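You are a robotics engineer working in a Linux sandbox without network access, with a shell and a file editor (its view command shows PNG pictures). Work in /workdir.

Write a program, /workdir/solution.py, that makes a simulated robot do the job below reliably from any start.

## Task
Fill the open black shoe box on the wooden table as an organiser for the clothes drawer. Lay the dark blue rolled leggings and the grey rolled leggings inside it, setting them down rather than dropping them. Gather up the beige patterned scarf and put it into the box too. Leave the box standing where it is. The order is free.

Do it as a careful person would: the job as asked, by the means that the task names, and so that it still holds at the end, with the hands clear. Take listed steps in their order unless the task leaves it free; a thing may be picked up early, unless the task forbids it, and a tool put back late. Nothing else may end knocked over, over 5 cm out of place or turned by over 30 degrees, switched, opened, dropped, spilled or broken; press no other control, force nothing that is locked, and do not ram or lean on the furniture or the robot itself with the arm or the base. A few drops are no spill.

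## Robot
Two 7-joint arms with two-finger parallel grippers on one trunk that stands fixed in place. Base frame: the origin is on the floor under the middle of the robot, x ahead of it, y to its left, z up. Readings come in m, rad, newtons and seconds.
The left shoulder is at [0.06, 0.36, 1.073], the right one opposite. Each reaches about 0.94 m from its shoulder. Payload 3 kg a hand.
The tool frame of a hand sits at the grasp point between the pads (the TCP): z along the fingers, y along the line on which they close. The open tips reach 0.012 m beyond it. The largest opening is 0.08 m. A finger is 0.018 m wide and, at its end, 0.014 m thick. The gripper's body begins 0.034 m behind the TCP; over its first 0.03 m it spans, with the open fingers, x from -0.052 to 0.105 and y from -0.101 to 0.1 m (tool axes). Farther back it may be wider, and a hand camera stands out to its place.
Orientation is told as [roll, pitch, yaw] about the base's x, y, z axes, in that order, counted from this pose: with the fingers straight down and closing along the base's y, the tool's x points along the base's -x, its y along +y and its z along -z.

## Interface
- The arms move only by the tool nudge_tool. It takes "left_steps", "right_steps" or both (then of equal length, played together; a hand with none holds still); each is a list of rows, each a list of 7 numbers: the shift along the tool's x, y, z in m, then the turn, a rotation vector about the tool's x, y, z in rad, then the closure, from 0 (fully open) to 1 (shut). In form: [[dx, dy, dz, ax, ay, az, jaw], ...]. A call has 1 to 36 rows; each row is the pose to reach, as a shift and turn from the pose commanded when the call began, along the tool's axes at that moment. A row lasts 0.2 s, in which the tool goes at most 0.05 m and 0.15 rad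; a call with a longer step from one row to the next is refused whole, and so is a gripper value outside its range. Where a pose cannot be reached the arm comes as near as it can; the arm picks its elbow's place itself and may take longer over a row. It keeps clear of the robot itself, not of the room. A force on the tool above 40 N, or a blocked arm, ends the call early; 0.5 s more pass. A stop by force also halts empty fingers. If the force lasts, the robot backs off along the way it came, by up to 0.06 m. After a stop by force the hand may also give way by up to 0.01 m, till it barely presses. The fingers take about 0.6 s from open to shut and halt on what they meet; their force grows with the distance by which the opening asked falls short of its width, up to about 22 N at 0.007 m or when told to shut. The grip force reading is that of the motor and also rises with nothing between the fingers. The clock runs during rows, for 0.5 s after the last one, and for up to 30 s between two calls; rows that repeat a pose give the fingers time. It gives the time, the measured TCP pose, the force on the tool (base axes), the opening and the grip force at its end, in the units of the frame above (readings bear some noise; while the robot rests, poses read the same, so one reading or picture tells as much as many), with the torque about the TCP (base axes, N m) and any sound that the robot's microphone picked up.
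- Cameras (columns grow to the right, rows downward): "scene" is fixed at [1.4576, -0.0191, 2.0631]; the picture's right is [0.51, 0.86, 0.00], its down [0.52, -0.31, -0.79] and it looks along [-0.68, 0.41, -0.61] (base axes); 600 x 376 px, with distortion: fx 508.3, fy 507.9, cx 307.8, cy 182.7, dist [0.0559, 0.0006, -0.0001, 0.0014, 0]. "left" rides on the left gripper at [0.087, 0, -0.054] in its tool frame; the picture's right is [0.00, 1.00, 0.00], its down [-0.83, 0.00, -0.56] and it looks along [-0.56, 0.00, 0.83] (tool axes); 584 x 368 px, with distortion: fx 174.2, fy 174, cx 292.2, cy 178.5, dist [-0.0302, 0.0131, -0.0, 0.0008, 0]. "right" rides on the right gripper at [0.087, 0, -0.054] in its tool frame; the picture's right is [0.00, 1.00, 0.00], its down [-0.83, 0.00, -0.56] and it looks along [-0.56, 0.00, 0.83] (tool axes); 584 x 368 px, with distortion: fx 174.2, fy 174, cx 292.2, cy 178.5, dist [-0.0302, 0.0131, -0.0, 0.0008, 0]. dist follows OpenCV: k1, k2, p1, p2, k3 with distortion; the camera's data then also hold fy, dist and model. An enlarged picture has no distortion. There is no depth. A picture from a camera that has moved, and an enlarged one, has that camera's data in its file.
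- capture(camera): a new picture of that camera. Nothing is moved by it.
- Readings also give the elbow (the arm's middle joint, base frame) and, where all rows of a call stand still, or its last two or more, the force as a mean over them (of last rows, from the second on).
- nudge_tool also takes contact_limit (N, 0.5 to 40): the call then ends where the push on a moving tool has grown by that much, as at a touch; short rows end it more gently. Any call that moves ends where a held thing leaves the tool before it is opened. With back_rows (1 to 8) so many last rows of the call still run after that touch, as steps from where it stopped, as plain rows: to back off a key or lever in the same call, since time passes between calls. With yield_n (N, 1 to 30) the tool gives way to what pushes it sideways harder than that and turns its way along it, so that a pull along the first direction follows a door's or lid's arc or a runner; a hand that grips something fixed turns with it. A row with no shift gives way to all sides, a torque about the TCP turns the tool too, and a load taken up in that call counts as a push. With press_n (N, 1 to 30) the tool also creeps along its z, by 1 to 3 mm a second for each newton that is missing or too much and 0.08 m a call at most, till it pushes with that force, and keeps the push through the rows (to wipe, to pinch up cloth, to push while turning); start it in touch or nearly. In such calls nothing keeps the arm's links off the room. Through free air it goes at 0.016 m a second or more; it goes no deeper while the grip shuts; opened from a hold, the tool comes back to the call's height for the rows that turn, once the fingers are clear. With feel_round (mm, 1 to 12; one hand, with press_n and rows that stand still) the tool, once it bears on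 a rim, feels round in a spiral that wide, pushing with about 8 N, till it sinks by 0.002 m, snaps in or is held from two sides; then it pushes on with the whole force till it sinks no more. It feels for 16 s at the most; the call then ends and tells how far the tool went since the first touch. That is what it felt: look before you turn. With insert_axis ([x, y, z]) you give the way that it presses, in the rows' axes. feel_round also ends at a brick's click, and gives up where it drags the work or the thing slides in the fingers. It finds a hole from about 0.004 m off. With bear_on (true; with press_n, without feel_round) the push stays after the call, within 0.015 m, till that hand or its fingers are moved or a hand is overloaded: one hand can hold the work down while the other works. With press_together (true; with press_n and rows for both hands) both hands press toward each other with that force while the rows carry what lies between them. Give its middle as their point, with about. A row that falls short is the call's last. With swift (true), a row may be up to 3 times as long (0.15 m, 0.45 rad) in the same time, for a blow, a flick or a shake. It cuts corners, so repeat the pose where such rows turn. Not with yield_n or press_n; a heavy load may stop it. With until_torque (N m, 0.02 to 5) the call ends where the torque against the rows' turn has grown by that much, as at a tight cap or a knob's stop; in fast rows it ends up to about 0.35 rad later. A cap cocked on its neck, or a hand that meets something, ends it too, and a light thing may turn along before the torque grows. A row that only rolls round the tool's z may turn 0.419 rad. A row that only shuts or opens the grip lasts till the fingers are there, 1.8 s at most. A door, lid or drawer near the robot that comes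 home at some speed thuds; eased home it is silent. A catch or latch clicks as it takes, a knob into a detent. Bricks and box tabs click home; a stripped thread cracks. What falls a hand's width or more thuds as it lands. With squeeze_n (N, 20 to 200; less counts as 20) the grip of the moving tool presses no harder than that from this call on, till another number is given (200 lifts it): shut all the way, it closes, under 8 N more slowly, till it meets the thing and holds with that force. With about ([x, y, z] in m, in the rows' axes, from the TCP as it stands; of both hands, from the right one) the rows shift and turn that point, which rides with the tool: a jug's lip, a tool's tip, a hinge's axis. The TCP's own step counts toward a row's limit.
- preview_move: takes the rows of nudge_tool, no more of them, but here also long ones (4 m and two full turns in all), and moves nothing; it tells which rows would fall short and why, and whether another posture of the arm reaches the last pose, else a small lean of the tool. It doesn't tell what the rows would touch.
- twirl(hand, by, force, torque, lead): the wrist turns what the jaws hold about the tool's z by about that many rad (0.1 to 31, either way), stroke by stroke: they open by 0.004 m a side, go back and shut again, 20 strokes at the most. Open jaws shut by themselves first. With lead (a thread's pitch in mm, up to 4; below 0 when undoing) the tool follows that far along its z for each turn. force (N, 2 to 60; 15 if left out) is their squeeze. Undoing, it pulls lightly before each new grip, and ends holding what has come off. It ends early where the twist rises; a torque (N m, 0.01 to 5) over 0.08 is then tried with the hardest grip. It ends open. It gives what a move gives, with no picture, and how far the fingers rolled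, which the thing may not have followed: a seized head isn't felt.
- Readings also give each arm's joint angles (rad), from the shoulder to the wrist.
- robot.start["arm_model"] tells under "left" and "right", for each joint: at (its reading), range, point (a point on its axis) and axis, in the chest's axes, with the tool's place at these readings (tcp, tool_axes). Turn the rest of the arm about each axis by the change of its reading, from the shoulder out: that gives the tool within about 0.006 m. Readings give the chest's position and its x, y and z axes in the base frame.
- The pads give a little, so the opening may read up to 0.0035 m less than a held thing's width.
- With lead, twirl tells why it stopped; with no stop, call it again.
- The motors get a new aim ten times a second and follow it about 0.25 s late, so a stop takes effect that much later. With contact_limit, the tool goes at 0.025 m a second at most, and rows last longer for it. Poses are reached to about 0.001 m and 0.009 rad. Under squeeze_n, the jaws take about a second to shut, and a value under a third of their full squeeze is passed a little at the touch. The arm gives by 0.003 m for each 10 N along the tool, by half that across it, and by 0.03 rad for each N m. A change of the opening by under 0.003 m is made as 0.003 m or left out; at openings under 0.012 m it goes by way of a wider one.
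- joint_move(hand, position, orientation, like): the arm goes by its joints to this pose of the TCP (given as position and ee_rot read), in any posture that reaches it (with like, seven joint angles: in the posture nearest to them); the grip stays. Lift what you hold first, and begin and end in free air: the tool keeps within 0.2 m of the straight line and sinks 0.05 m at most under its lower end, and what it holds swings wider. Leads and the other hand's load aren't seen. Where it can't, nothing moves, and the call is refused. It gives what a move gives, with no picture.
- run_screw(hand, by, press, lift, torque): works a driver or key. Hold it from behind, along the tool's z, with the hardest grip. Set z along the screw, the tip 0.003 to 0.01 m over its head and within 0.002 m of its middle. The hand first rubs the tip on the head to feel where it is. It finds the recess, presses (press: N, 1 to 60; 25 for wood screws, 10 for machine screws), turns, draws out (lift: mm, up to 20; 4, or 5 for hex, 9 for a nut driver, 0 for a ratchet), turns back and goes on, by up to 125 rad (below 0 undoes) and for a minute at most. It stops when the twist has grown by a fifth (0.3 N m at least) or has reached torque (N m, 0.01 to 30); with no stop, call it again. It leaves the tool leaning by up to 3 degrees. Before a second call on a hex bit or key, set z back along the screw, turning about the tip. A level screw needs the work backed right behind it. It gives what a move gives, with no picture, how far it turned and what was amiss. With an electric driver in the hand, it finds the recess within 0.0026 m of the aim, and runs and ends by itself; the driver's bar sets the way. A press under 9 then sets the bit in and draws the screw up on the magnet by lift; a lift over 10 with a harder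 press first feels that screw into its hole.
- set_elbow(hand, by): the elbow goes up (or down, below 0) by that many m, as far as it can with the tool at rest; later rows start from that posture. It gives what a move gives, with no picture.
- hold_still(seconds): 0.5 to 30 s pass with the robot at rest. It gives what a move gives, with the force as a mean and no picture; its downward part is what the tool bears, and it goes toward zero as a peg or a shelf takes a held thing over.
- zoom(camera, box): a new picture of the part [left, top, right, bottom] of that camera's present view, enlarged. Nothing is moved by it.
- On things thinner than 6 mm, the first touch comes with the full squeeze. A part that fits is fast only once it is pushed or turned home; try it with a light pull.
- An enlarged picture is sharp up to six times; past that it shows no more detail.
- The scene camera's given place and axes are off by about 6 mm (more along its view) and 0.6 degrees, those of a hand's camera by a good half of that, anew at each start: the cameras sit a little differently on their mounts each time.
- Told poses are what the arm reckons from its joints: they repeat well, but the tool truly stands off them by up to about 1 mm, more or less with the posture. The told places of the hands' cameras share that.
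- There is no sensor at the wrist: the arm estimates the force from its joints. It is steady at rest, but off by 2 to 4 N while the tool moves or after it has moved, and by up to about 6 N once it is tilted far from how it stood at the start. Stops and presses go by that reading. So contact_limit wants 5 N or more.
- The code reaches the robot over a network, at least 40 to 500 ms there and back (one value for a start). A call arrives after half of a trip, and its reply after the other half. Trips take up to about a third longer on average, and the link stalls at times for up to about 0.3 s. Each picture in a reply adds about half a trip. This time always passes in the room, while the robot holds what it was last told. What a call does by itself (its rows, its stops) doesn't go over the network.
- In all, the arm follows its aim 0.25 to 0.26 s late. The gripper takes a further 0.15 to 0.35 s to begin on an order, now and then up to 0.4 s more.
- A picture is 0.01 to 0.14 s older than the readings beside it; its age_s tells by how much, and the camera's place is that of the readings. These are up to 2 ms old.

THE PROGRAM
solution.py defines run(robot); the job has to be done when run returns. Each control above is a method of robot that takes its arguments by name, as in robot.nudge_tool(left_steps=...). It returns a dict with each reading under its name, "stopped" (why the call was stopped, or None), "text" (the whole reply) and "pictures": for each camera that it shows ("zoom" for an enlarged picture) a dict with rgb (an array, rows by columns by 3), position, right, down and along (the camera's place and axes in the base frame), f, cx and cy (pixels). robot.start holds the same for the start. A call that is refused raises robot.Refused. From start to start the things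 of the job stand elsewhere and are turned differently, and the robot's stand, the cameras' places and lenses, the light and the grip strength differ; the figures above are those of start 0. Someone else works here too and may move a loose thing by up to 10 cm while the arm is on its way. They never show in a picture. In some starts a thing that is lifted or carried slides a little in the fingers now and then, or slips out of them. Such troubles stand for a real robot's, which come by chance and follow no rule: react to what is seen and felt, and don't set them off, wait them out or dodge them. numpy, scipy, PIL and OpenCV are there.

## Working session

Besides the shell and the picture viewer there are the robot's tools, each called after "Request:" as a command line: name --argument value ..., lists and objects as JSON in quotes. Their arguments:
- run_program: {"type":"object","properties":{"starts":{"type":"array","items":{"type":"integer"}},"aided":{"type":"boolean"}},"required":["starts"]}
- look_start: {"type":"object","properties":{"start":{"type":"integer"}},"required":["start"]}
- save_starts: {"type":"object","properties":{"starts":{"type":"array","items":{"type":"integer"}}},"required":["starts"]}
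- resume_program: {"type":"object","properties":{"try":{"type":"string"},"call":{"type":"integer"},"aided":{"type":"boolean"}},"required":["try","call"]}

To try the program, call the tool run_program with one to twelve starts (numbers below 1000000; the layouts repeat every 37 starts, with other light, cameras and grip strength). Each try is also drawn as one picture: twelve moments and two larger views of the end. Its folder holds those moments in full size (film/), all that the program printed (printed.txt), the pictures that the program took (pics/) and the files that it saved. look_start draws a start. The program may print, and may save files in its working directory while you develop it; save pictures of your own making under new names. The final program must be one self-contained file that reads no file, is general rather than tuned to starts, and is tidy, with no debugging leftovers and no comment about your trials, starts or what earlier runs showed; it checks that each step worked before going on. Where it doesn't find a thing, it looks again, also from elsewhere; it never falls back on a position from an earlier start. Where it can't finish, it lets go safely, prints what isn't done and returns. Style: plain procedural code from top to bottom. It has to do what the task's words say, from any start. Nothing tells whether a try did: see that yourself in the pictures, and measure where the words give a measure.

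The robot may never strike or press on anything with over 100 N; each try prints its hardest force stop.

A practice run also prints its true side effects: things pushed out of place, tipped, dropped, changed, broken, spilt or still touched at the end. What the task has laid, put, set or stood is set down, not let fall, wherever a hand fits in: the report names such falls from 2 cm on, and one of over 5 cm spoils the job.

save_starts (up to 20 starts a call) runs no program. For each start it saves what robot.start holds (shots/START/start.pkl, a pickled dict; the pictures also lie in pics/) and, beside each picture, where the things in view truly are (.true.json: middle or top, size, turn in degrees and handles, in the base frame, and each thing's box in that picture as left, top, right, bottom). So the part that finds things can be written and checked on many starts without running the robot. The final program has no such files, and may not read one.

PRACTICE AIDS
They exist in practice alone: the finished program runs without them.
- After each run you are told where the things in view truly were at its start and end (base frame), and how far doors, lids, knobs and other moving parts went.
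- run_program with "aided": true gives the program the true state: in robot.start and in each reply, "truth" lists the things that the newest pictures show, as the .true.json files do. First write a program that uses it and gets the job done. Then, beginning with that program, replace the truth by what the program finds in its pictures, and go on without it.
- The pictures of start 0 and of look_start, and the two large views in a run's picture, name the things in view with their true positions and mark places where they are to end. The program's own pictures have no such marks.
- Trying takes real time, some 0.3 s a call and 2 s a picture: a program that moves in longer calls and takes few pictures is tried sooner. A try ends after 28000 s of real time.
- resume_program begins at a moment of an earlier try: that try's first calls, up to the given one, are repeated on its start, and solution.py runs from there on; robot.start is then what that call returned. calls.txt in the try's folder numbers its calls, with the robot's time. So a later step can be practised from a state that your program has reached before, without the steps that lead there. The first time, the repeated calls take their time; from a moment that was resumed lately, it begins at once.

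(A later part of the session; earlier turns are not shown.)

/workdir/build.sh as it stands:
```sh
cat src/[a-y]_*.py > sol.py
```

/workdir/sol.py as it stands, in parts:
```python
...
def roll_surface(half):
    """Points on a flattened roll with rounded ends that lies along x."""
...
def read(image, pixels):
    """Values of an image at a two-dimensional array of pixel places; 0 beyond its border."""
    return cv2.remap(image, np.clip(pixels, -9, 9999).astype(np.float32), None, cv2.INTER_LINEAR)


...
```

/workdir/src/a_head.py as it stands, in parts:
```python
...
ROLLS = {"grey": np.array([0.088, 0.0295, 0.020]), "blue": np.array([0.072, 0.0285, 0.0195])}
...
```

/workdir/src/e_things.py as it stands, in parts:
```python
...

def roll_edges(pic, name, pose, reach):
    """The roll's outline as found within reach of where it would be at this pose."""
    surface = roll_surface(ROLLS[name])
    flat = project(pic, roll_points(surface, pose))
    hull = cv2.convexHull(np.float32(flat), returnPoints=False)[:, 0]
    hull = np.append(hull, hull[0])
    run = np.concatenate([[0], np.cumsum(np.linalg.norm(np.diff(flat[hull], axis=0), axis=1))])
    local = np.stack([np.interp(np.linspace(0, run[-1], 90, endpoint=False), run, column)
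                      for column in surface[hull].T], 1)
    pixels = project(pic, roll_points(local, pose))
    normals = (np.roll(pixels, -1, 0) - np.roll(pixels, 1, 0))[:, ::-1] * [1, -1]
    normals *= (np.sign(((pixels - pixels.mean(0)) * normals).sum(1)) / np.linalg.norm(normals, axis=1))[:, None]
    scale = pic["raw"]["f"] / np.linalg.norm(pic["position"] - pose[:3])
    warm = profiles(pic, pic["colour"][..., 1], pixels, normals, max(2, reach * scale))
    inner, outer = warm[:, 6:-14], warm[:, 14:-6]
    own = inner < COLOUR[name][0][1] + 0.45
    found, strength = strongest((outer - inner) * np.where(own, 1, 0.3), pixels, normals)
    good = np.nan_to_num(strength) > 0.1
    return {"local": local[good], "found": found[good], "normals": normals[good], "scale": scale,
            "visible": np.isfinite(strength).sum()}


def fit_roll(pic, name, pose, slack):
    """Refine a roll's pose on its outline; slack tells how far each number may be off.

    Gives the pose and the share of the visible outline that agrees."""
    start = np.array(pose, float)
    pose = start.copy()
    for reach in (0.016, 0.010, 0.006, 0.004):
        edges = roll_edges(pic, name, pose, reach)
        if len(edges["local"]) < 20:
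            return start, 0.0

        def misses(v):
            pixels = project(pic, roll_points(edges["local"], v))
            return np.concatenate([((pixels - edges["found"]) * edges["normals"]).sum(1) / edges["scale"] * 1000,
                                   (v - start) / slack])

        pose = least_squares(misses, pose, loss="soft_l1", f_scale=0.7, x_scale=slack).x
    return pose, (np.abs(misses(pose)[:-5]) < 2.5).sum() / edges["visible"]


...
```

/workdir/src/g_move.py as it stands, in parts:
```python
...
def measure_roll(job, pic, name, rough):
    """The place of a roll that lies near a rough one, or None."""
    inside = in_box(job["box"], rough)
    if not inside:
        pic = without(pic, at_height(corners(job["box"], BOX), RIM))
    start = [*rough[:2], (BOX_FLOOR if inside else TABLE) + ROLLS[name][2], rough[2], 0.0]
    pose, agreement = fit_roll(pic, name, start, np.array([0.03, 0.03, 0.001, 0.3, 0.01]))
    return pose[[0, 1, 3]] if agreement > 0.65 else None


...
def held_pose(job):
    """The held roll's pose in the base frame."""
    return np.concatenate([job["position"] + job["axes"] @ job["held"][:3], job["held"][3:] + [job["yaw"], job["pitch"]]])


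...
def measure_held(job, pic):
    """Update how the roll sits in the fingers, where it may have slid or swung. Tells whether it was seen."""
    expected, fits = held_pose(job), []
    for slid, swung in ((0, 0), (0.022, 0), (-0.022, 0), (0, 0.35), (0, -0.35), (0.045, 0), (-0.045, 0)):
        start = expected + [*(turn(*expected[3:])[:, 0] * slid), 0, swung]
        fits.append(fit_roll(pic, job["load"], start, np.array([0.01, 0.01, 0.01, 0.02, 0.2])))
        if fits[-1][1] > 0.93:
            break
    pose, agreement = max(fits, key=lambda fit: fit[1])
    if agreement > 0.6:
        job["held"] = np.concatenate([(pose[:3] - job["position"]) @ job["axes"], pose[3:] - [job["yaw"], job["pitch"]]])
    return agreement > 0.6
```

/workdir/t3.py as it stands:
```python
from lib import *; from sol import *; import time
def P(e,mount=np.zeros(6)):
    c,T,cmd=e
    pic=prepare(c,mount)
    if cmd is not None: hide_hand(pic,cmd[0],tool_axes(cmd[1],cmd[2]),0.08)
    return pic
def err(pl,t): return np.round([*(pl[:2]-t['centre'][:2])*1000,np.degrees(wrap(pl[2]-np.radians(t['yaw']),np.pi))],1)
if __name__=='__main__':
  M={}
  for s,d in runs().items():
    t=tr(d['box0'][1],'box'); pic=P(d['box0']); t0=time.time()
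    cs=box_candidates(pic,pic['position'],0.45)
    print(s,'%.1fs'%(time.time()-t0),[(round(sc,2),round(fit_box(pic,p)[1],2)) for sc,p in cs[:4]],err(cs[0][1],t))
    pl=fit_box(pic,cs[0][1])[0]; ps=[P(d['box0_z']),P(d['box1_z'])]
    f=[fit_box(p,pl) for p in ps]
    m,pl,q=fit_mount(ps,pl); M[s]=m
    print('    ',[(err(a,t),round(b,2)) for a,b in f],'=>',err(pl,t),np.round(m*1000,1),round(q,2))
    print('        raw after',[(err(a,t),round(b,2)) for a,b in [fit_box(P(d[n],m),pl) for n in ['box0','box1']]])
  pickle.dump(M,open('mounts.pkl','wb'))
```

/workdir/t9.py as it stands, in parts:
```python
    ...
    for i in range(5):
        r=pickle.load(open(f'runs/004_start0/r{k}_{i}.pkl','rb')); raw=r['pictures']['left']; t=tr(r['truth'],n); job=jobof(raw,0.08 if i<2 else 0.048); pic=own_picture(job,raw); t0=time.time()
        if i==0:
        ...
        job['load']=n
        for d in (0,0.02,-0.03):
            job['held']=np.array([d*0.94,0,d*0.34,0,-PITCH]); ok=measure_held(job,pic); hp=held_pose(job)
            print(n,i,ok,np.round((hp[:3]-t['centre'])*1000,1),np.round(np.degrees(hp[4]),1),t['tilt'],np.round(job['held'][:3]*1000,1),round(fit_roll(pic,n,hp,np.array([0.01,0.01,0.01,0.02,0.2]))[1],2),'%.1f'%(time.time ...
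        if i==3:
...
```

```bash
cd /workdir && python - <<'E'
import re
s=open('src/e_things.py').read()
s=s.replace("def roll_edges(pic, name, pose, reach):","def roll_edges(pic, name, surface, pose, reach):").replace("    surface = roll_surface(ROLLS[name])\n    flat","    flat")
s=s.replace("def fit_roll(pic, name, pose, slack):","def fit_roll(pic, name, surface, pose, slack):").replace("roll_edges(pic, name, pose, reach)\n        if","roll_edges(pic, name, surface, pose, reach)\n        if")
open('src/e_things.py','w').write(s)
s=open('src/g_move.py').read()
s=s.replace("fit_roll(pic, name, start,","fit_roll(pic, name, roll_surface(ROLLS[name]), start,")
s=s.replace('''fits.append(fit_roll(pic, job["load"], start, np.array([0.01, 0.01, 0.01, 0.02, 0.2])))''','''fits.append(fit_roll(pic, job["load"], squeezed, start, np.array([0.01, 0.01, 0.01, 0.02, 0.2])))''')
s=s.replace('''    expected, fits = held_pose(job), []
''','''    expected, fits = held_pose(job), []
    length, _, height = ROLLS[job["load"]]
    squeezed = roll_surface(np.array([length, job["width"] / 2 + 0.0012, height]))
''')
open('src/g_move.py','w').write(s)
s=open('t9.py').read()
s=s.replace("0.08 if i<2 else 0.048","0.08 if i<2 else (0.0485,0.0463)[k]").replace("for d in (0,0.02,-0.03):","for d in (0.02,) if i>1 else ():").replace(",round(fit_roll(pic,n,hp,np.array([0.01,0.01,0.01,0.02,0.2]))[1],2)",",t['size']")
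open('t9.py','w').write(s)
E
sh build.sh; python t9.py
```

```text
grey [(1.0127238763703241, array([-0.01666987,  1.1055    ,  2.61799388])), (0.5296371999714109, array([-0.01416987,  1.10616987,  2.0943951 ])), (0.43264859563774544, array([-0.021,  1.113,  0.   ]))] [ 1.8  3.2 -0.5] True
grey 2 True [1.3 3.9 1. ] 1.3 2 [ 0.6  4.7 -2.1] [0.176, 0.059, 0.04] 0.0
grey 3 True [-3.4  2.1  3.7] 0.3 1 [ 1.1  4.6 -4.5] [0.176, 0.059, 0.04] 0.1
   box [-2.9  2.4 -0.3] 1.0
grey 4 True [-2.9  3.1  4.1] 0.7 2 [ 0.8  4.9 -5.1] [0.176, 0.059, 0.04] 0.0
blue [(0.9656249161292649, array([0.196     , 0.704     , 1.57079633])), (0.6930730368743162, array([0.19416987, 0.69716987, 1.04719755])), (0.5720861364832128, array([0.19666987, 0.6965    , 2.0943951 ]))] [-3.6  1.2 -0.4] True
blue 2 True [-5.1  0.7  3.9] -2.6 1 [ 2.6  6.1 -3.6] [0.144, 0.057, 0.039] 0.0
blue 3 True [-3.7  3.2  4. ] 0.0 1 [ 3.   6.2 -3. ] [0.144, 0.057, 0.039] 0.0
   box [-3.2  3.2 -0.3] 1.0
blue 4 True [-3.6  3.8  5.5] -1.7 0 [ 2.9  6.1 -5. ] [0.144, 0.057, 0.039] 0.0
```

```bash
cd /workdir && printf 'cat src/[a-y]_*.py > sol.py\ncat sol.py src/z_debug.py > solution.py\n' > build.sh && sh build.sh
```

```text
(no output)
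```

Request:
run_program --starts '[1,2,7,22,25,28,4,10,12,16,19,23]' --aided true

```text
start 1: the program ran to its end; ended at 155 s after 95 calls; force stops 0; side effects: none; picture: runs/006_start1/film.png
truly, at the start (base frame, m): rolled leggings middle [0.251, 1.044, 0.82], turned -149.0 degrees; shoe box middle [0.385, 0.906, 0.858], turned 33.0 degrees; rolled leggings middle [0.047, 0.854, 0.82], turned -38.0 degrees; patterned scarf middle [0.523, 0.623, 0.807], its own corners (two of the hem, then the upper outer ends) [[0.543, 0.805, 0.801], [0.341, 0.615, 0.819], [0.51, 0.428, 0.806], [0.699, 0.607, 0.803]], the middle of its top edge [0.589, 0.516, 0.811], 34% lying open
truly, at the end (base frame, m): rolled leggings middle [0.251, 1.044, 0.82], turned -149.0 degrees; shoe box middle [0.385, 0.906, 0.858], turned 33.0 degrees; rolled leggings middle [0.351, 0.884, 0.824], turned 123.0 degrees; patterned scarf middle [0.394, 0.91, 0.85], its own corners (two of the hem, then the upper outer ends) [[0.307, 0.877, 0.805], [0.367, 0.821, 0.838], [0.531, 0.915, 0.805], [0.427, 1.003, 0.805]], the middle of its top edge [0.496, 0.956, 0.842], 16% lying open
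left ['blue'] scarf True

start 2: the program ran to its end; ended at 194 s after 90 calls; force stops 0; side effects: none; picture: runs/006_start2/film.png
truly, at the start (base frame, m): rolled leggings middle [0.162, 0.881, 0.82], turned 28.0 degrees; shoe box middle [0.362, 0.822, 0.858], turned 55.0 degrees; rolled leggings middle [0.043, 1.016, 0.82], turned -44.0 degrees; patterned scarf middle [0.594, 0.623, 0.807], its own corners (two of the hem, then the upper outer ends) [[0.613, 0.805, 0.801], [0.412, 0.615, 0.819], [0.581, 0.428, 0.806], [0.77, 0.607, 0.803]], the middle of its top edge [0.66, 0.516, 0.811], 34% lying open
truly, at the end (base frame, m): rolled leggings middle [0.387, 0.857, 0.824], turned -36.0 degrees; shoe box middle [0.362, 0.822, 0.858], turned 55.0 degrees; rolled leggings middle [0.34, 0.789, 0.824], turned -34.0 degrees; patterned scarf middle [0.362, 0.828, 0.853], its own corners (two of the hem, then the upper outer ends) [[0.288, 0.74, 0.805], [0.365, 0.73, 0.83], [0.486, 0.901, 0.806], [0.385, 0.921, 0.81]], the middle of its top edge [0.453, 0.904, 0.857], 16% lying open
left [] scarf True

start 7: the program ran to its end; ended at 224 s after 113 calls; force stops 0; side effects: none; picture: runs/006_start7/film.png
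truly, at the start (base frame, m): rolled leggings middle [0.303, 0.952, 0.82], turned -155.0 degrees; shoe box middle [0.505, 0.815, 0.858], turned -168.0 degrees; rolled leggings middle [-0.003, 1.014, 0.82], turned 168.0 degrees; patterned scarf middle [0.593, 0.553, 0.807], its own corners (two of the hem, then the upper outer ends) [[0.613, 0.734, 0.801], [0.412, 0.545, 0.819], [0.581, 0.357, 0.806], [0.77, 0.537, 0.803]], the middle of its top edge [0.66, 0.446, 0.811], 34% lying open
truly, at the end (base frame, m): rolled leggings middle [0.545, 0.825, 0.824], turned 101.0 degrees; shoe box middle [0.506, 0.815, 0.858], turned -168.0 degrees; rolled leggings middle [0.466, 0.807, 0.824], turned 103.0 degrees; patterned scarf middle [0.508, 0.82, 0.857], its own corners (two of the hem, then the upper outer ends) [[0.392, 0.823, 0.805], [0.455, 0.735, 0.832], [0.638, 0.802, 0.805], [0.563, 0.886, 0.832]], the middle of its top edge [0.614, 0.865, 0.863], 15% lying open
left ['grey'] scarf True

start 22: the program ran to its end; ended at 207 s after 87 calls; force stops 0; side effects: none; picture: runs/006_start22/film.png
truly, at the start (base frame, m): rolled leggings middle [0.253, 0.831, 0.82], turned 49.0 degrees; shoe box middle [0.458, 0.795, 0.858], turned -134.0 degrees; rolled leggings middle [0.03, 1.04, 0.82], turned -30.0 degrees; patterned scarf middle [0.664, 0.553, 0.807], its own corners (two of the hem, then the upper outer ends) [[0.684, 0.734, 0.801], [0.482, 0.545, 0.819], [0.652, 0.357, 0.806], [0.84, 0.537, 0.803]], the middle of its top edge [0.731, 0.446, 0.811], 34% lying open
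truly, at the end (base frame, m): rolled leggings middle [0.492, 0.82, 0.824], turned 135.0 degrees; shoe box middle [0.458, 0.795, 0.858], turned -134.0 degrees; rolled leggings middle [0.431, 0.766, 0.824], turned -44.0 degrees; patterned scarf middle [0.46, 0.803, 0.857], its own corners (two of the hem, then the upper outer ends) [[0.367, 0.728, 0.805], [0.45, 0.708, 0.835], [0.586, 0.861, 0.808], [0.485, 0.892, 0.816]], the middle of its top edge [0.549, 0.876, 0.859], 15% lying open
left [] scarf True

start 25: the program ran to its end; ended at 182 s after 96 calls; force stops 0; side effects: none; picture: runs/006_start25/film.png
truly, at the start (base frame, m): rolled leggings middle [0.309, 1.036, 0.82], turned 31.0 degrees; shoe box middle [0.389, 0.884, 0.858], turned -135.0 degrees; rolled leggings middle [0.112, 0.989, 0.82], turned 38.0 degrees; patterned scarf middle [0.594, 0.694, 0.807], its own corners (two of the hem, then the upper outer ends) [[0.613, 0.875, 0.801], [0.412, 0.686, 0.819], [0.581, 0.498, 0.806], [0.77, 0.678, 0.803]], the middle of its top edge [0.66, 0.587, 0.811], 34% lying open
truly, at the end (base frame, m): rolled leggings middle [0.416, 0.916, 0.824], turned 134.0 degrees; shoe box middle [0.389, 0.884, 0.858], turned -135.0 degrees; rolled leggings middle [0.36, 0.856, 0.824], turned -45.0 degrees; patterned scarf middle [0.401, 0.883, 0.855], its own corners (two of the hem, then the upper outer ends) [[0.288, 0.851, 0.807], [0.37, 0.797, 0.828], [0.533, 0.942, 0.806], [0.415, 0.982, 0.815]], the middle of its top edge [0.508, 0.931, 0.854], 15% lying open
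left ['grey'] scarf True

start 28: the program ran to its end; ended at 457 s after 215 calls; force stops 0; side effects: none; picture: runs/006_start28/film.png
truly, at the start (base frame, m): rolled leggings middle [0.309, 0.899, 0.82], turned 58.0 degrees; shoe box middle [0.445, 0.806, 0.858], turned -136.0 degrees; rolled leggings middle [0.086, 1.026, 0.82], turned -124.0 degrees; patterned scarf middle [0.664, 0.553, 0.807], its own corners (two of the hem, then the upper outer ends) [[0.684, 0.734, 0.801], [0.482, 0.545, 0.819], [0.652, 0.357, 0.806], [0.84, 0.537, 0.803]], the middle of its top edge [0.731, 0.446, 0.811], 34% lying open
truly, at the end (base frame, m): rolled leggings middle [0.413, 0.782, 0.824], turned -46.0 degrees; shoe box middle [0.446, 0.806, 0.858], turned -136.0 degrees; rolled leggings middle [0.093, 1.022, 0.82], turned -122.0 degrees; patterned scarf middle [0.449, 0.809, 0.85], its own corners (two of the hem, then the upper outer ends) [[0.36, 0.739, 0.805], [0.436, 0.715, 0.833], [0.574, 0.85, 0.805], [0.463, 0.899, 0.805]], the middle of its top edge [0.541, 0.872, 0.837], 15% lying open
left ['grey'] scarf True

start 4: the program ran to its end; ended at 126 s after 67 calls; force stops 0; side effects: none; picture: runs/006_start4/film.png
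truly, at the start (base frame, m): rolled leggings middle [0.043, 0.855, 0.82], turned -33.0 degrees; shoe box middle [0.209, 0.676, 0.858], turned 46.0 degrees; rolled leggings middle [-0.029, 1.085, 0.82], turned 83.0 degrees; patterned scarf middle [0.452, 0.552, 0.807], its own corners (two of the hem, then the upper outer ends) [[0.472, 0.734, 0.801], [0.27, 0.545, 0.819], [0.44, 0.357, 0.806], [0.628, 0.537, 0.803]], the middle of its top edge [0.519, 0.446, 0.811], 34% lying open
truly, at the end (base frame, m): rolled leggings middle [0.185, 0.643, 0.824], turned -44.0 degrees; shoe box middle [0.209, 0.677, 0.858], turned 46.0 degrees; rolled leggings middle [0.239, 0.706, 0.824], turned 137.0 degrees; patterned scarf middle [0.216, 0.677, 0.853], its own corners (two of the hem, then the upper outer ends) [[0.121, 0.603, 0.805], [0.187, 0.586, 0.826], [0.335, 0.756, 0.805], [0.22, 0.779, 0.827]], the middle of its top edge [0.309, 0.751, 0.853], 15% lying open
left [] scarf True

start 10: the program ran to its end; ended at 780 s after 489 calls; force stops 0; side effects: none; picture: runs/006_start10/film.png
truly, at the start (base frame, m): rolled leggings middle [0.293, 0.82, 0.82], turned 49.0 degrees; shoe box middle [0.575, 0.852, 0.858], turned -57.0 degrees; rolled leggings middle [0.048, 0.925, 0.82], turned -9.0 degrees; patterned scarf middle [0.629, 0.517, 0.807], its own corners (two of the hem, then the upper outer ends) [[0.649, 0.699, 0.801], [0.447, 0.509, 0.819], [0.616, 0.322, 0.806], [0.805, 0.501, 0.803]], the middle of its top edge [0.695, 0.41, 0.811], 34% lying open
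truly, at the end (base frame, m): rolled leggings middle [0.302, 0.809, 0.82], turned 43.0 degrees; shoe box middle [0.578, 0.854, 0.858], turned -57.0 degrees; rolled leggings middle [0.6, 0.82, 0.824], turned -147.0 degrees; patterned scarf middle [0.581, 0.848, 0.847], its own corners (two of the hem, then the upper outer ends) [[0.573, 0.957, 0.805], [0.491, 0.883, 0.805], [0.6, 0.709, 0.805], [0.667, 0.814, 0.819]], the middle of its top edge [0.623, 0.743, 0.863], 15% lying open
left ['grey', 'blue'] scarf True

start 12: the program ran to its end; ended at 117 s after 66 calls; force stops 0; side effects: none; picture: runs/006_start12/film.png
truly, at the start (base frame, m): rolled leggings middle [0.001, 0.892, 0.82], turned -149.0 degrees; shoe box middle [0.336, 0.901, 0.858], turned -115.0 degrees; rolled leggings middle [0.15, 1.106, 0.82], turned -143.0 degrees; patterned scarf middle [0.452, 0.623, 0.807], its own corners (two of the hem, then the upper outer ends) [[0.472, 0.805, 0.801], [0.27, 0.615, 0.819], [0.44, 0.428, 0.806], [0.628, 0.607, 0.803]], the middle of its top edge [0.519, 0.516, 0.811], 34% lying open
truly, at the end (base frame, m): rolled leggings middle [0.318, 0.863, 0.824], turned 154.0 degrees; shoe box middle [0.337, 0.901, 0.858], turned -115.0 degrees; rolled leggings middle [0.352, 0.939, 0.824], turned 155.0 degrees; patterned scarf middle [0.335, 0.904, 0.858], its own corners (two of the hem, then the upper outer ends) [[0.256, 0.827, 0.805], [0.359, 0.814, 0.838], [0.417, 1.008, 0.809], [0.311, 0.988, 0.836]], the middle of its top edge [0.37, 1.011, 0.862], 16% lying open
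left [] scarf True

start 16: the program ran to its end; ended at 133 s after 70 calls; force stops 0; side effects: none; picture: runs/006_start16/film.png
truly, at the start (base frame, m): rolled leggings middle [0.127, 0.993, 0.82], turned -37.0 degrees; shoe box middle [0.505, 0.779, 0.858], turned 19.0 degrees; rolled leggings middle [0.028, 1.089, 0.82], turned 33.0 degrees; patterned scarf middle [0.664, 0.553, 0.807], its own corners (two of the hem, then the upper outer ends) [[0.684, 0.734, 0.801], [0.482, 0.545, 0.819], [0.652, 0.357, 0.806], [0.84, 0.537, 0.803]], the middle of its top edge [0.731, 0.446, 0.811], 34% lying open
truly, at the end (base frame, m): rolled leggings middle [0.47, 0.761, 0.824], turned -71.0 degrees; shoe box middle [0.505, 0.779, 0.858], turned 19.0 degrees; rolled leggings middle [0.546, 0.792, 0.824], turned -71.0 degrees; patterned scarf middle [0.511, 0.776, 0.856], its own corners (two of the hem, then the upper outer ends) [[0.403, 0.792, 0.805], [0.458, 0.703, 0.833], [0.656, 0.753, 0.805], [0.566, 0.857, 0.818]], the middle of its top edge [0.613, 0.805, 0.843], 16% lying open
truly, parts that move: iron heat dial turns from 0 (shut) to 270 (open) degrees: 0 at the start, 0 to 0 on the way, 0 at the end
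left [] scarf True

start 19: the program ran to its end; ended at 102 s after 79 calls; force stops 0; side effects: leggings is still touched; picture: runs/006_start19/film.png
truly, at the start (base frame, m): rolled leggings middle [0.117, 0.907, 0.82], turned -114.0 degrees; shoe box middle [0.365, 1.029, 0.858], turned -18.0 degrees; rolled leggings middle [0.017, 1.123, 0.82], turned 39.0 degrees; patterned scarf middle [0.523, 0.623, 0.807], its own corners (two of the hem, then the upper outer ends) [[0.543, 0.805, 0.801], [0.341, 0.615, 0.819], [0.51, 0.428, 0.806], [0.699, 0.607, 0.803]], the middle of its top edge [0.589, 0.516, 0.811], 34% lying open
truly, at the end (base frame, m): rolled leggings middle [0.117, 0.907, 0.82], turned -114.0 degrees; shoe box middle [0.368, 1.034, 0.858], turned -17.0 degrees; rolled leggings middle [0.456, 0.799, 1.187], turned 66.0 degrees; patterned scarf middle [0.523, 0.623, 0.807], its own corners (two of the hem, then the upper outer ends) [[0.543, 0.805, 0.801], [0.341, 0.615, 0.819], [0.51, 0.428, 0.806], [0.699, 0.607, 0.803]], the middle of its top edge [0.589, 0.516, 0.811], 34% lying open
truly, parts that move: iron heat dial turns from 0 (shut) to 270 (open) degrees: 0 at the start, 0 to 0 on the way, 0 at the end
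Traceback (most recent call last):
  File "solution.py", line 1096, in run
    try: _run(_Robot(robot))
         ~~~~^^^^^^^^^^^^^^^
  File "solution.py", line 1052, in run
    left = lay_rolls(job)
  File "solution.py", line 971, in lay_rolls
    if pick_roll(job, name) and set_down_roll(job):
                                ~~~~~~~~~~~~~^^^^^
  File "solution.py", line 1087, in g
    o=f(*a,**k); j=_ST['job'] or {}
  File "solution.py", line 927, in set_down_roll
    check_over_box(job)
    ~~~~~~~~~~~~~~^^^^^
  File "solution.py", line 1087, in g
    o=f(*a,**k); j=_ST['job'] or {}
  File "solution.py", line 950, in check_over_box
    survey(job, 1.25)
    ~~~~~~^^^^^^^^^^^
  File "solution.py", line 1087, in g
    o=f(*a,**k); j=_ST['job'] or {}
  File "solution.py", line 697, in survey
    raise LookupError("the box cannot be found")
LookupError: the box cannot be found

start 23: the program ran to its end; ended at 447 s after 194 calls; force stops 0; side effects: none; picture: runs/006_start23/film.png
truly, at the start (base frame, m): rolled leggings middle [0.095, 0.806, 0.82], turned 53.0 degrees; shoe box middle [0.318, 0.743, 0.858], turned -135.0 degrees; rolled leggings middle [0.177, 1.095, 0.82], turned 84.0 degrees; patterned scarf middle [0.523, 0.553, 0.807], its own corners (two of the hem, then the upper outer ends) [[0.543, 0.734, 0.801], [0.341, 0.545, 0.819], [0.51, 0.357, 0.806], [0.699, 0.537, 0.803]], the middle of its top edge [0.589, 0.446, 0.811], 34% lying open
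truly, at the end (base frame, m): rolled leggings middle [0.348, 0.772, 0.824], turned -45.0 degrees; shoe box middle [0.318, 0.743, 0.858], turned -135.0 degrees; rolled leggings middle [0.289, 0.714, 0.824], turned 135.0 degrees; patterned scarf middle [0.322, 0.746, 0.857], its own corners (two of the hem, then the upper outer ends) [[0.225, 0.688, 0.805], [0.309, 0.653, 0.831], [0.461, 0.787, 0.805], [0.337, 0.835, 0.816]], the middle of its top edge [0.405, 0.812, 0.845], 16% lying open
truly, parts that move: iron heat dial turns from 0 (shut) to 270 (open) degrees: 0 at the start, 0 to 0 on the way, 0 at the end
left [] scarf True
```

```bash
cd /workdir; wc -l src/* solution.py; ls runs/006_start1; cut -c1-230 runs/006_start1/log.txt | grep -v "nudge_tool" | head -90
```

```text
    41 src/a_head.py
   120 src/b_geom.py
   102 src/c_pics.py
   103 src/d_box.py
   120 src/e_things.py
    81 src/f_plan.py
   233 src/g_move.py
   172 src/h_rolls.py
    81 src/i_scarf.py
    45 src/z_debug.py
  1098 solution.py
  2196 total
calls.txt
film
film.png
log.txt
pics
printed.txt
rec.pkl
solution.py
#1 t0       TRUE blue [0.251, 1.044, 0.82] -149.0 0 [0.8, 0.839]
#1 t0       TRUE box [0.385, 0.906, 0.858] 33.0 0 [0.8, 0.916]
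#1 t0       TRUE grey [0.047, 0.854, 0.82] -38.0 0 [0.8, 0.84]
#1 t0       TRUE scarf [0.523, 0.623, 0.807]   0.844
#1 t0    box_candidates -> ((0.676 [0.366 0.914 0.576]) (0.511 [0.290 0.930 2.094]) (0.461 [0.218 0.818 0.576]))  
#3 t5.0    box_candidates -> ((0.651 [0.375 0.915 0.576]) (0.591 [0.354 0.873 0.576]) (0.514 [0.463 0.861 2.199]))  
#4 t5.0    box_candidates -> ((0.881 [0.388 0.894 0.576]) (0.494 [0.416 0.939 0.576]) (0.481 [0.348 0.900 0.698]))  
#4 t5.0    fit_box -> ([0.387 0.898 0.583] 1.000)  
#4 t5.0    survey -> ({pic} {pic}) [0.387 0.898 0.583] 
#7 t10.4    fit_box -> ([0.394 0.905 0.582] 1.000)  
#7 t10.4    survey -> ({pic} {pic}) [0.394 0.905 0.582] 
#7 t10.4    fit_mount -> ([0.005 0.001 -0.004 0.010 0.001 0.000] [0.387 0.904 0.583] 0.193)  
#7 t10.4    calibrate -> None [0.005 0.001 -0.004 0.010 0.001 0.000] 
#10 t12.2    fit_box -> ([0.391 0.906 0.584] 0.750)  
#10 t12.2    box_candidates -> ((0.556 [0.383 0.911 0.524]) (0.504 [0.374 0.976 2.251]) (0.466 [0.305 0.927 2.147]))  
#11 t12.2    box_candidates -> ((0.928 [0.387 0.907 0.593]) (0.401 [0.345 0.878 0.628]) (0.315 [0.368 0.951 0.384]))  
#11 t12.2    fit_box -> ([0.391 0.907 0.584] 0.750)  
#11 t12.2    survey -> ({pic} {pic}) [0.391 0.907 0.584] 
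#11 t12.2    roll_candidates grey -> ()  
#11 t12.2    roll_candidates blue -> ((0.363 [0.300 1.033 2.094]) (0.349 [0.286 1.027 1.571]) (0.343 [0.307 1.041 2.618]))  
#11 t12.2    roll_candidates grey -> ((0.963 [0.041 0.850 2.443]) (0.637 [0.603 0.215 2.269]) (0.524 [0.040 0.851 2.967]))  
#12 t12.2    fit_roll grey -> ([0.050 0.852 0.828 2.484 0.047] 1.000)  
#12 t12.2    roll_candidates blue -> ((0.993 [0.252 1.043 0.524]) (0.689 [0.256 1.044 1.047]) (0.651 [0.250 1.040 0.000]))  
#13 t12.2    fit_roll blue -> ([0.253 1.043 0.819 0.581 0.082] 1.000)  
#13 t12.2    take_stock -> None {grey:[0.050 0.852 2.484] blue:[0.253 1.043 0.581]} 
#13 t12.2 >> pick_roll grey
#15 t19.1    roll_candidates grey -> ((0.963 [0.046 0.856 2.443]) (0.510 [0.049 0.847 2.967]) (0.484 [-0.002 0.877 2.967]))  
#15 t19.1    fit_roll grey -> ([0.046 0.855 0.819 2.473 0.012] 1.000)  
#15 t19.1    fit_roll grey -> ([0.046 0.855 0.819 2.473 0.017] 1.000)  
#15 t19.1    box_stands -> True  
#15 t19.1    approach_roll grey -> True  
#20 t29.5    fit_roll grey -> ([0.046 0.854 0.823 2.463 -0.022] 1.000)  
#20 t29.5    measure_held -> True [0.001 0.000 -0.003 -0.009 -0.374] [0.046 0.854 0.823 2.463 -0.022]
#20 t29.5    plan_set_down grey -> ([0.356 0.884 0.821] 2.162 0.349)  
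#21 t31.9       TRUE grey [0.047, 0.854, 0.967] -39.0 0 [0.946, 0.987]
#21 t31.9    pick_roll grey -> True  
#21 t31.9 >> set_down_roll
#21 t31.9    plan_set_down grey -> ([0.356 0.883 0.821] -0.977 0.349)  
#22 t37.1       TRUE grey [0.199, 0.869, 0.963] -137.0 0 [0.943, 0.984]
#23 t42.2       TRUE grey [0.355, 0.886, 0.959] 124.0 0 [0.939, 0.98]
#24 t42.2    fit_roll grey -> ([0.355 0.883 0.963 -0.977 -0.028] 1.000)  
#24 t42.2    measure_held -> True [0.001 -0.000 -0.004 -0.007 -0.372] [0.355 0.883 0.963 -0.977 -0.028]
#24 t42.2    fit_box -> ([0.387 0.904 0.581] 1.000)  
#24 t42.2    check_over_box -> None [0.387 0.904 0.581] 
#24 t42.2    plan_set_down grey -> ([0.351 0.881 0.820] -0.982 0.349)  
#25 t43.9       TRUE grey [0.35, 0.883, 0.959] 123.0 0 [0.938, 0.979]
#26 t50.3       TRUE grey [0.351, 0.884, 0.824] 123.0 0 [0.804, 0.844]
#27 t50.3    fit_roll grey -> ([0.352 0.880 0.826 -0.992 0.016] 1.000)  
#27 t50.3    measure_held -> True [-0.000 -0.000 -0.003 -0.008 -0.335] [0.352 0.880 0.826 -0.992 0.016]
#29 t53.9    set_down_roll -> True  
#32 t58.0    fit_box -> ([0.390 0.907 0.585] 0.750)  
#32 t58.0    box_candidates -> ((0.528 [0.381 0.914 0.524]) (0.520 [0.447 0.953 0.471]) (0.482 [0.360 0.968 2.199]))  
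#33 t58.0    box_candidates -> ((0.924 [0.387 0.908 0.593]) (0.385 [0.347 0.879 0.628]) (0.317 [0.358 0.958 0.454]))  
#33 t58.0    fit_box -> ([0.390 0.906 0.585] 0.750)  
#33 t58.0    survey -> ({pic} {pic}) [0.390 0.906 0.585] 
#33 t58.0    roll_candidates grey -> ((0.798 [0.349 0.888 2.094]) (0.575 [0.351 0.889 2.618]) (0.451 [0.340 0.896 1.571]))  
#33 t58.0    fit_roll grey -> ([0.351 0.880 0.826 2.157 0.003] 1.000)  
#33 t58.0    roll_candidates blue -> ((0.356 [0.300 1.033 2.094]) (0.340 [0.285 1.026 1.571]) (0.334 [0.307 1.041 2.618]))  
#33 t58.0    roll_candidates blue -> ((0.983 [0.252 1.042 0.524]) (0.669 [0.255 1.043 1.047]) (0.654 [0.254 1.044 0.000]))  
#34 t58.0    fit_roll blue -> ([0.252 1.043 0.819 0.568 0.054] 1.000)  
#34 t58.0    take_stock -> None {grey:[0.351 0.880 2.157] blue:[0.252 1.043 0.568]} 
#34 t58.0 >> pick_roll blue
#36 t63.6    roll_candidates blue -> ((0.989 [0.254 1.050 0.524]) (0.678 [0.252 1.043 1.047]) (0.642 [0.257 1.048 0.000]))  
#36 t63.6    fit_roll blue -> ([0.253 1.046 0.814 0.538 -0.002] 1.000)  
#36 t63.6    fit_roll blue -> ([0.253 1.046 0.814 0.538 -0.001] 1.000)  
#36 t63.6    box_stands -> False  
#36 t63.6    approach_roll blue -> False  
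#36 t63.6    pick_roll blue -> False  
#39 t66.6    fit_box -> ([0.391 0.907 0.584] 0.750)  
#39 t66.6    box_candidates -> ((0.538 [0.385 0.908 0.576]) (0.507 [0.449 0.949 0.524]) (0.474 [0.360 0.969 2.199]))  
#40 t66.6    box_candidates -> ((0.927 [0.387 0.907 0.593]) (0.386 [0.345 0.879 0.628]) (0.356 [0.417 0.870 0.716]))  
#40 t66.6    fit_box -> ([0.391 0.907 0.585] 0.750)  
#40 t66.6    survey -> ({pic} {pic}) [0.391 0.907 0.585] 
#40 t66.6    roll_candidates grey -> ((0.808 [0.345 0.886 2.094]) (0.578 [0.347 0.891 2.618]) (0.454 [0.341 0.897 1.571]))  
#40 t66.6    fit_roll grey -> ([0.351 0.881 0.825 2.161 0.007] 1.000)  
#40 t66.6    roll_candidates blue -> ((0.359 [0.300 1.033 2.094]) (0.341 [0.286 1.027 1.571]) (0.336 [0.307 1.042 2.618]))  
#40 t66.6    roll_candidates blue -> ((0.999 [0.250 1.041 0.524]) (0.679 [0.252 1.043 1.047]) (0.655 [0.252 1.041 0.000]))  
#41 t66.6    fit_roll blue -> ([0.252 1.043 0.819 0.547 0.009] 1.000)  
#41 t66.6    take_stock -> None {grey:[0.351 0.881 2.161] blue:[0.252 1.043 0.547]} 
#41 t66.6 >> pick_roll blue
#43 t72.5    roll_candidates blue -> ((0.996 [0.248 1.041 0.524]) (0.686 [0.252 1.043 1.047]) (0.651 [0.252 1.043 0.000]))  
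#43 t72.5    fit_roll blue -> ([0.253 1.045 0.814 0.536 -0.004] 1.000)  
#43 t72.5    fit_roll blue -> ([0.253 1.045 0.814 0.536 -0.004] 1.000)  
#43 t72.5    box_stands -> False  
#43 t72.5    approach_roll blue -> False  
#43 t72.5    pick_roll blue -> False  
#46 t75.5    fit_box -> ([0.391 0.907 0.584] 0.750)  
#46 t75.5    box_candidates -> ((0.562 [0.385 0.908 0.576]) (0.499 [0.450 0.950 0.471]) (0.485 [0.361 0.969 2.199]))  
#47 t75.5    box_candidates -> ((0.929 [0.386 0.907 0.593]) (0.383 [0.346 0.878 0.628]) (0.349 [0.418 0.870 0.716]))  
#47 t75.5    fit_box -> ([0.391 0.906 0.584] 0.750)  
```

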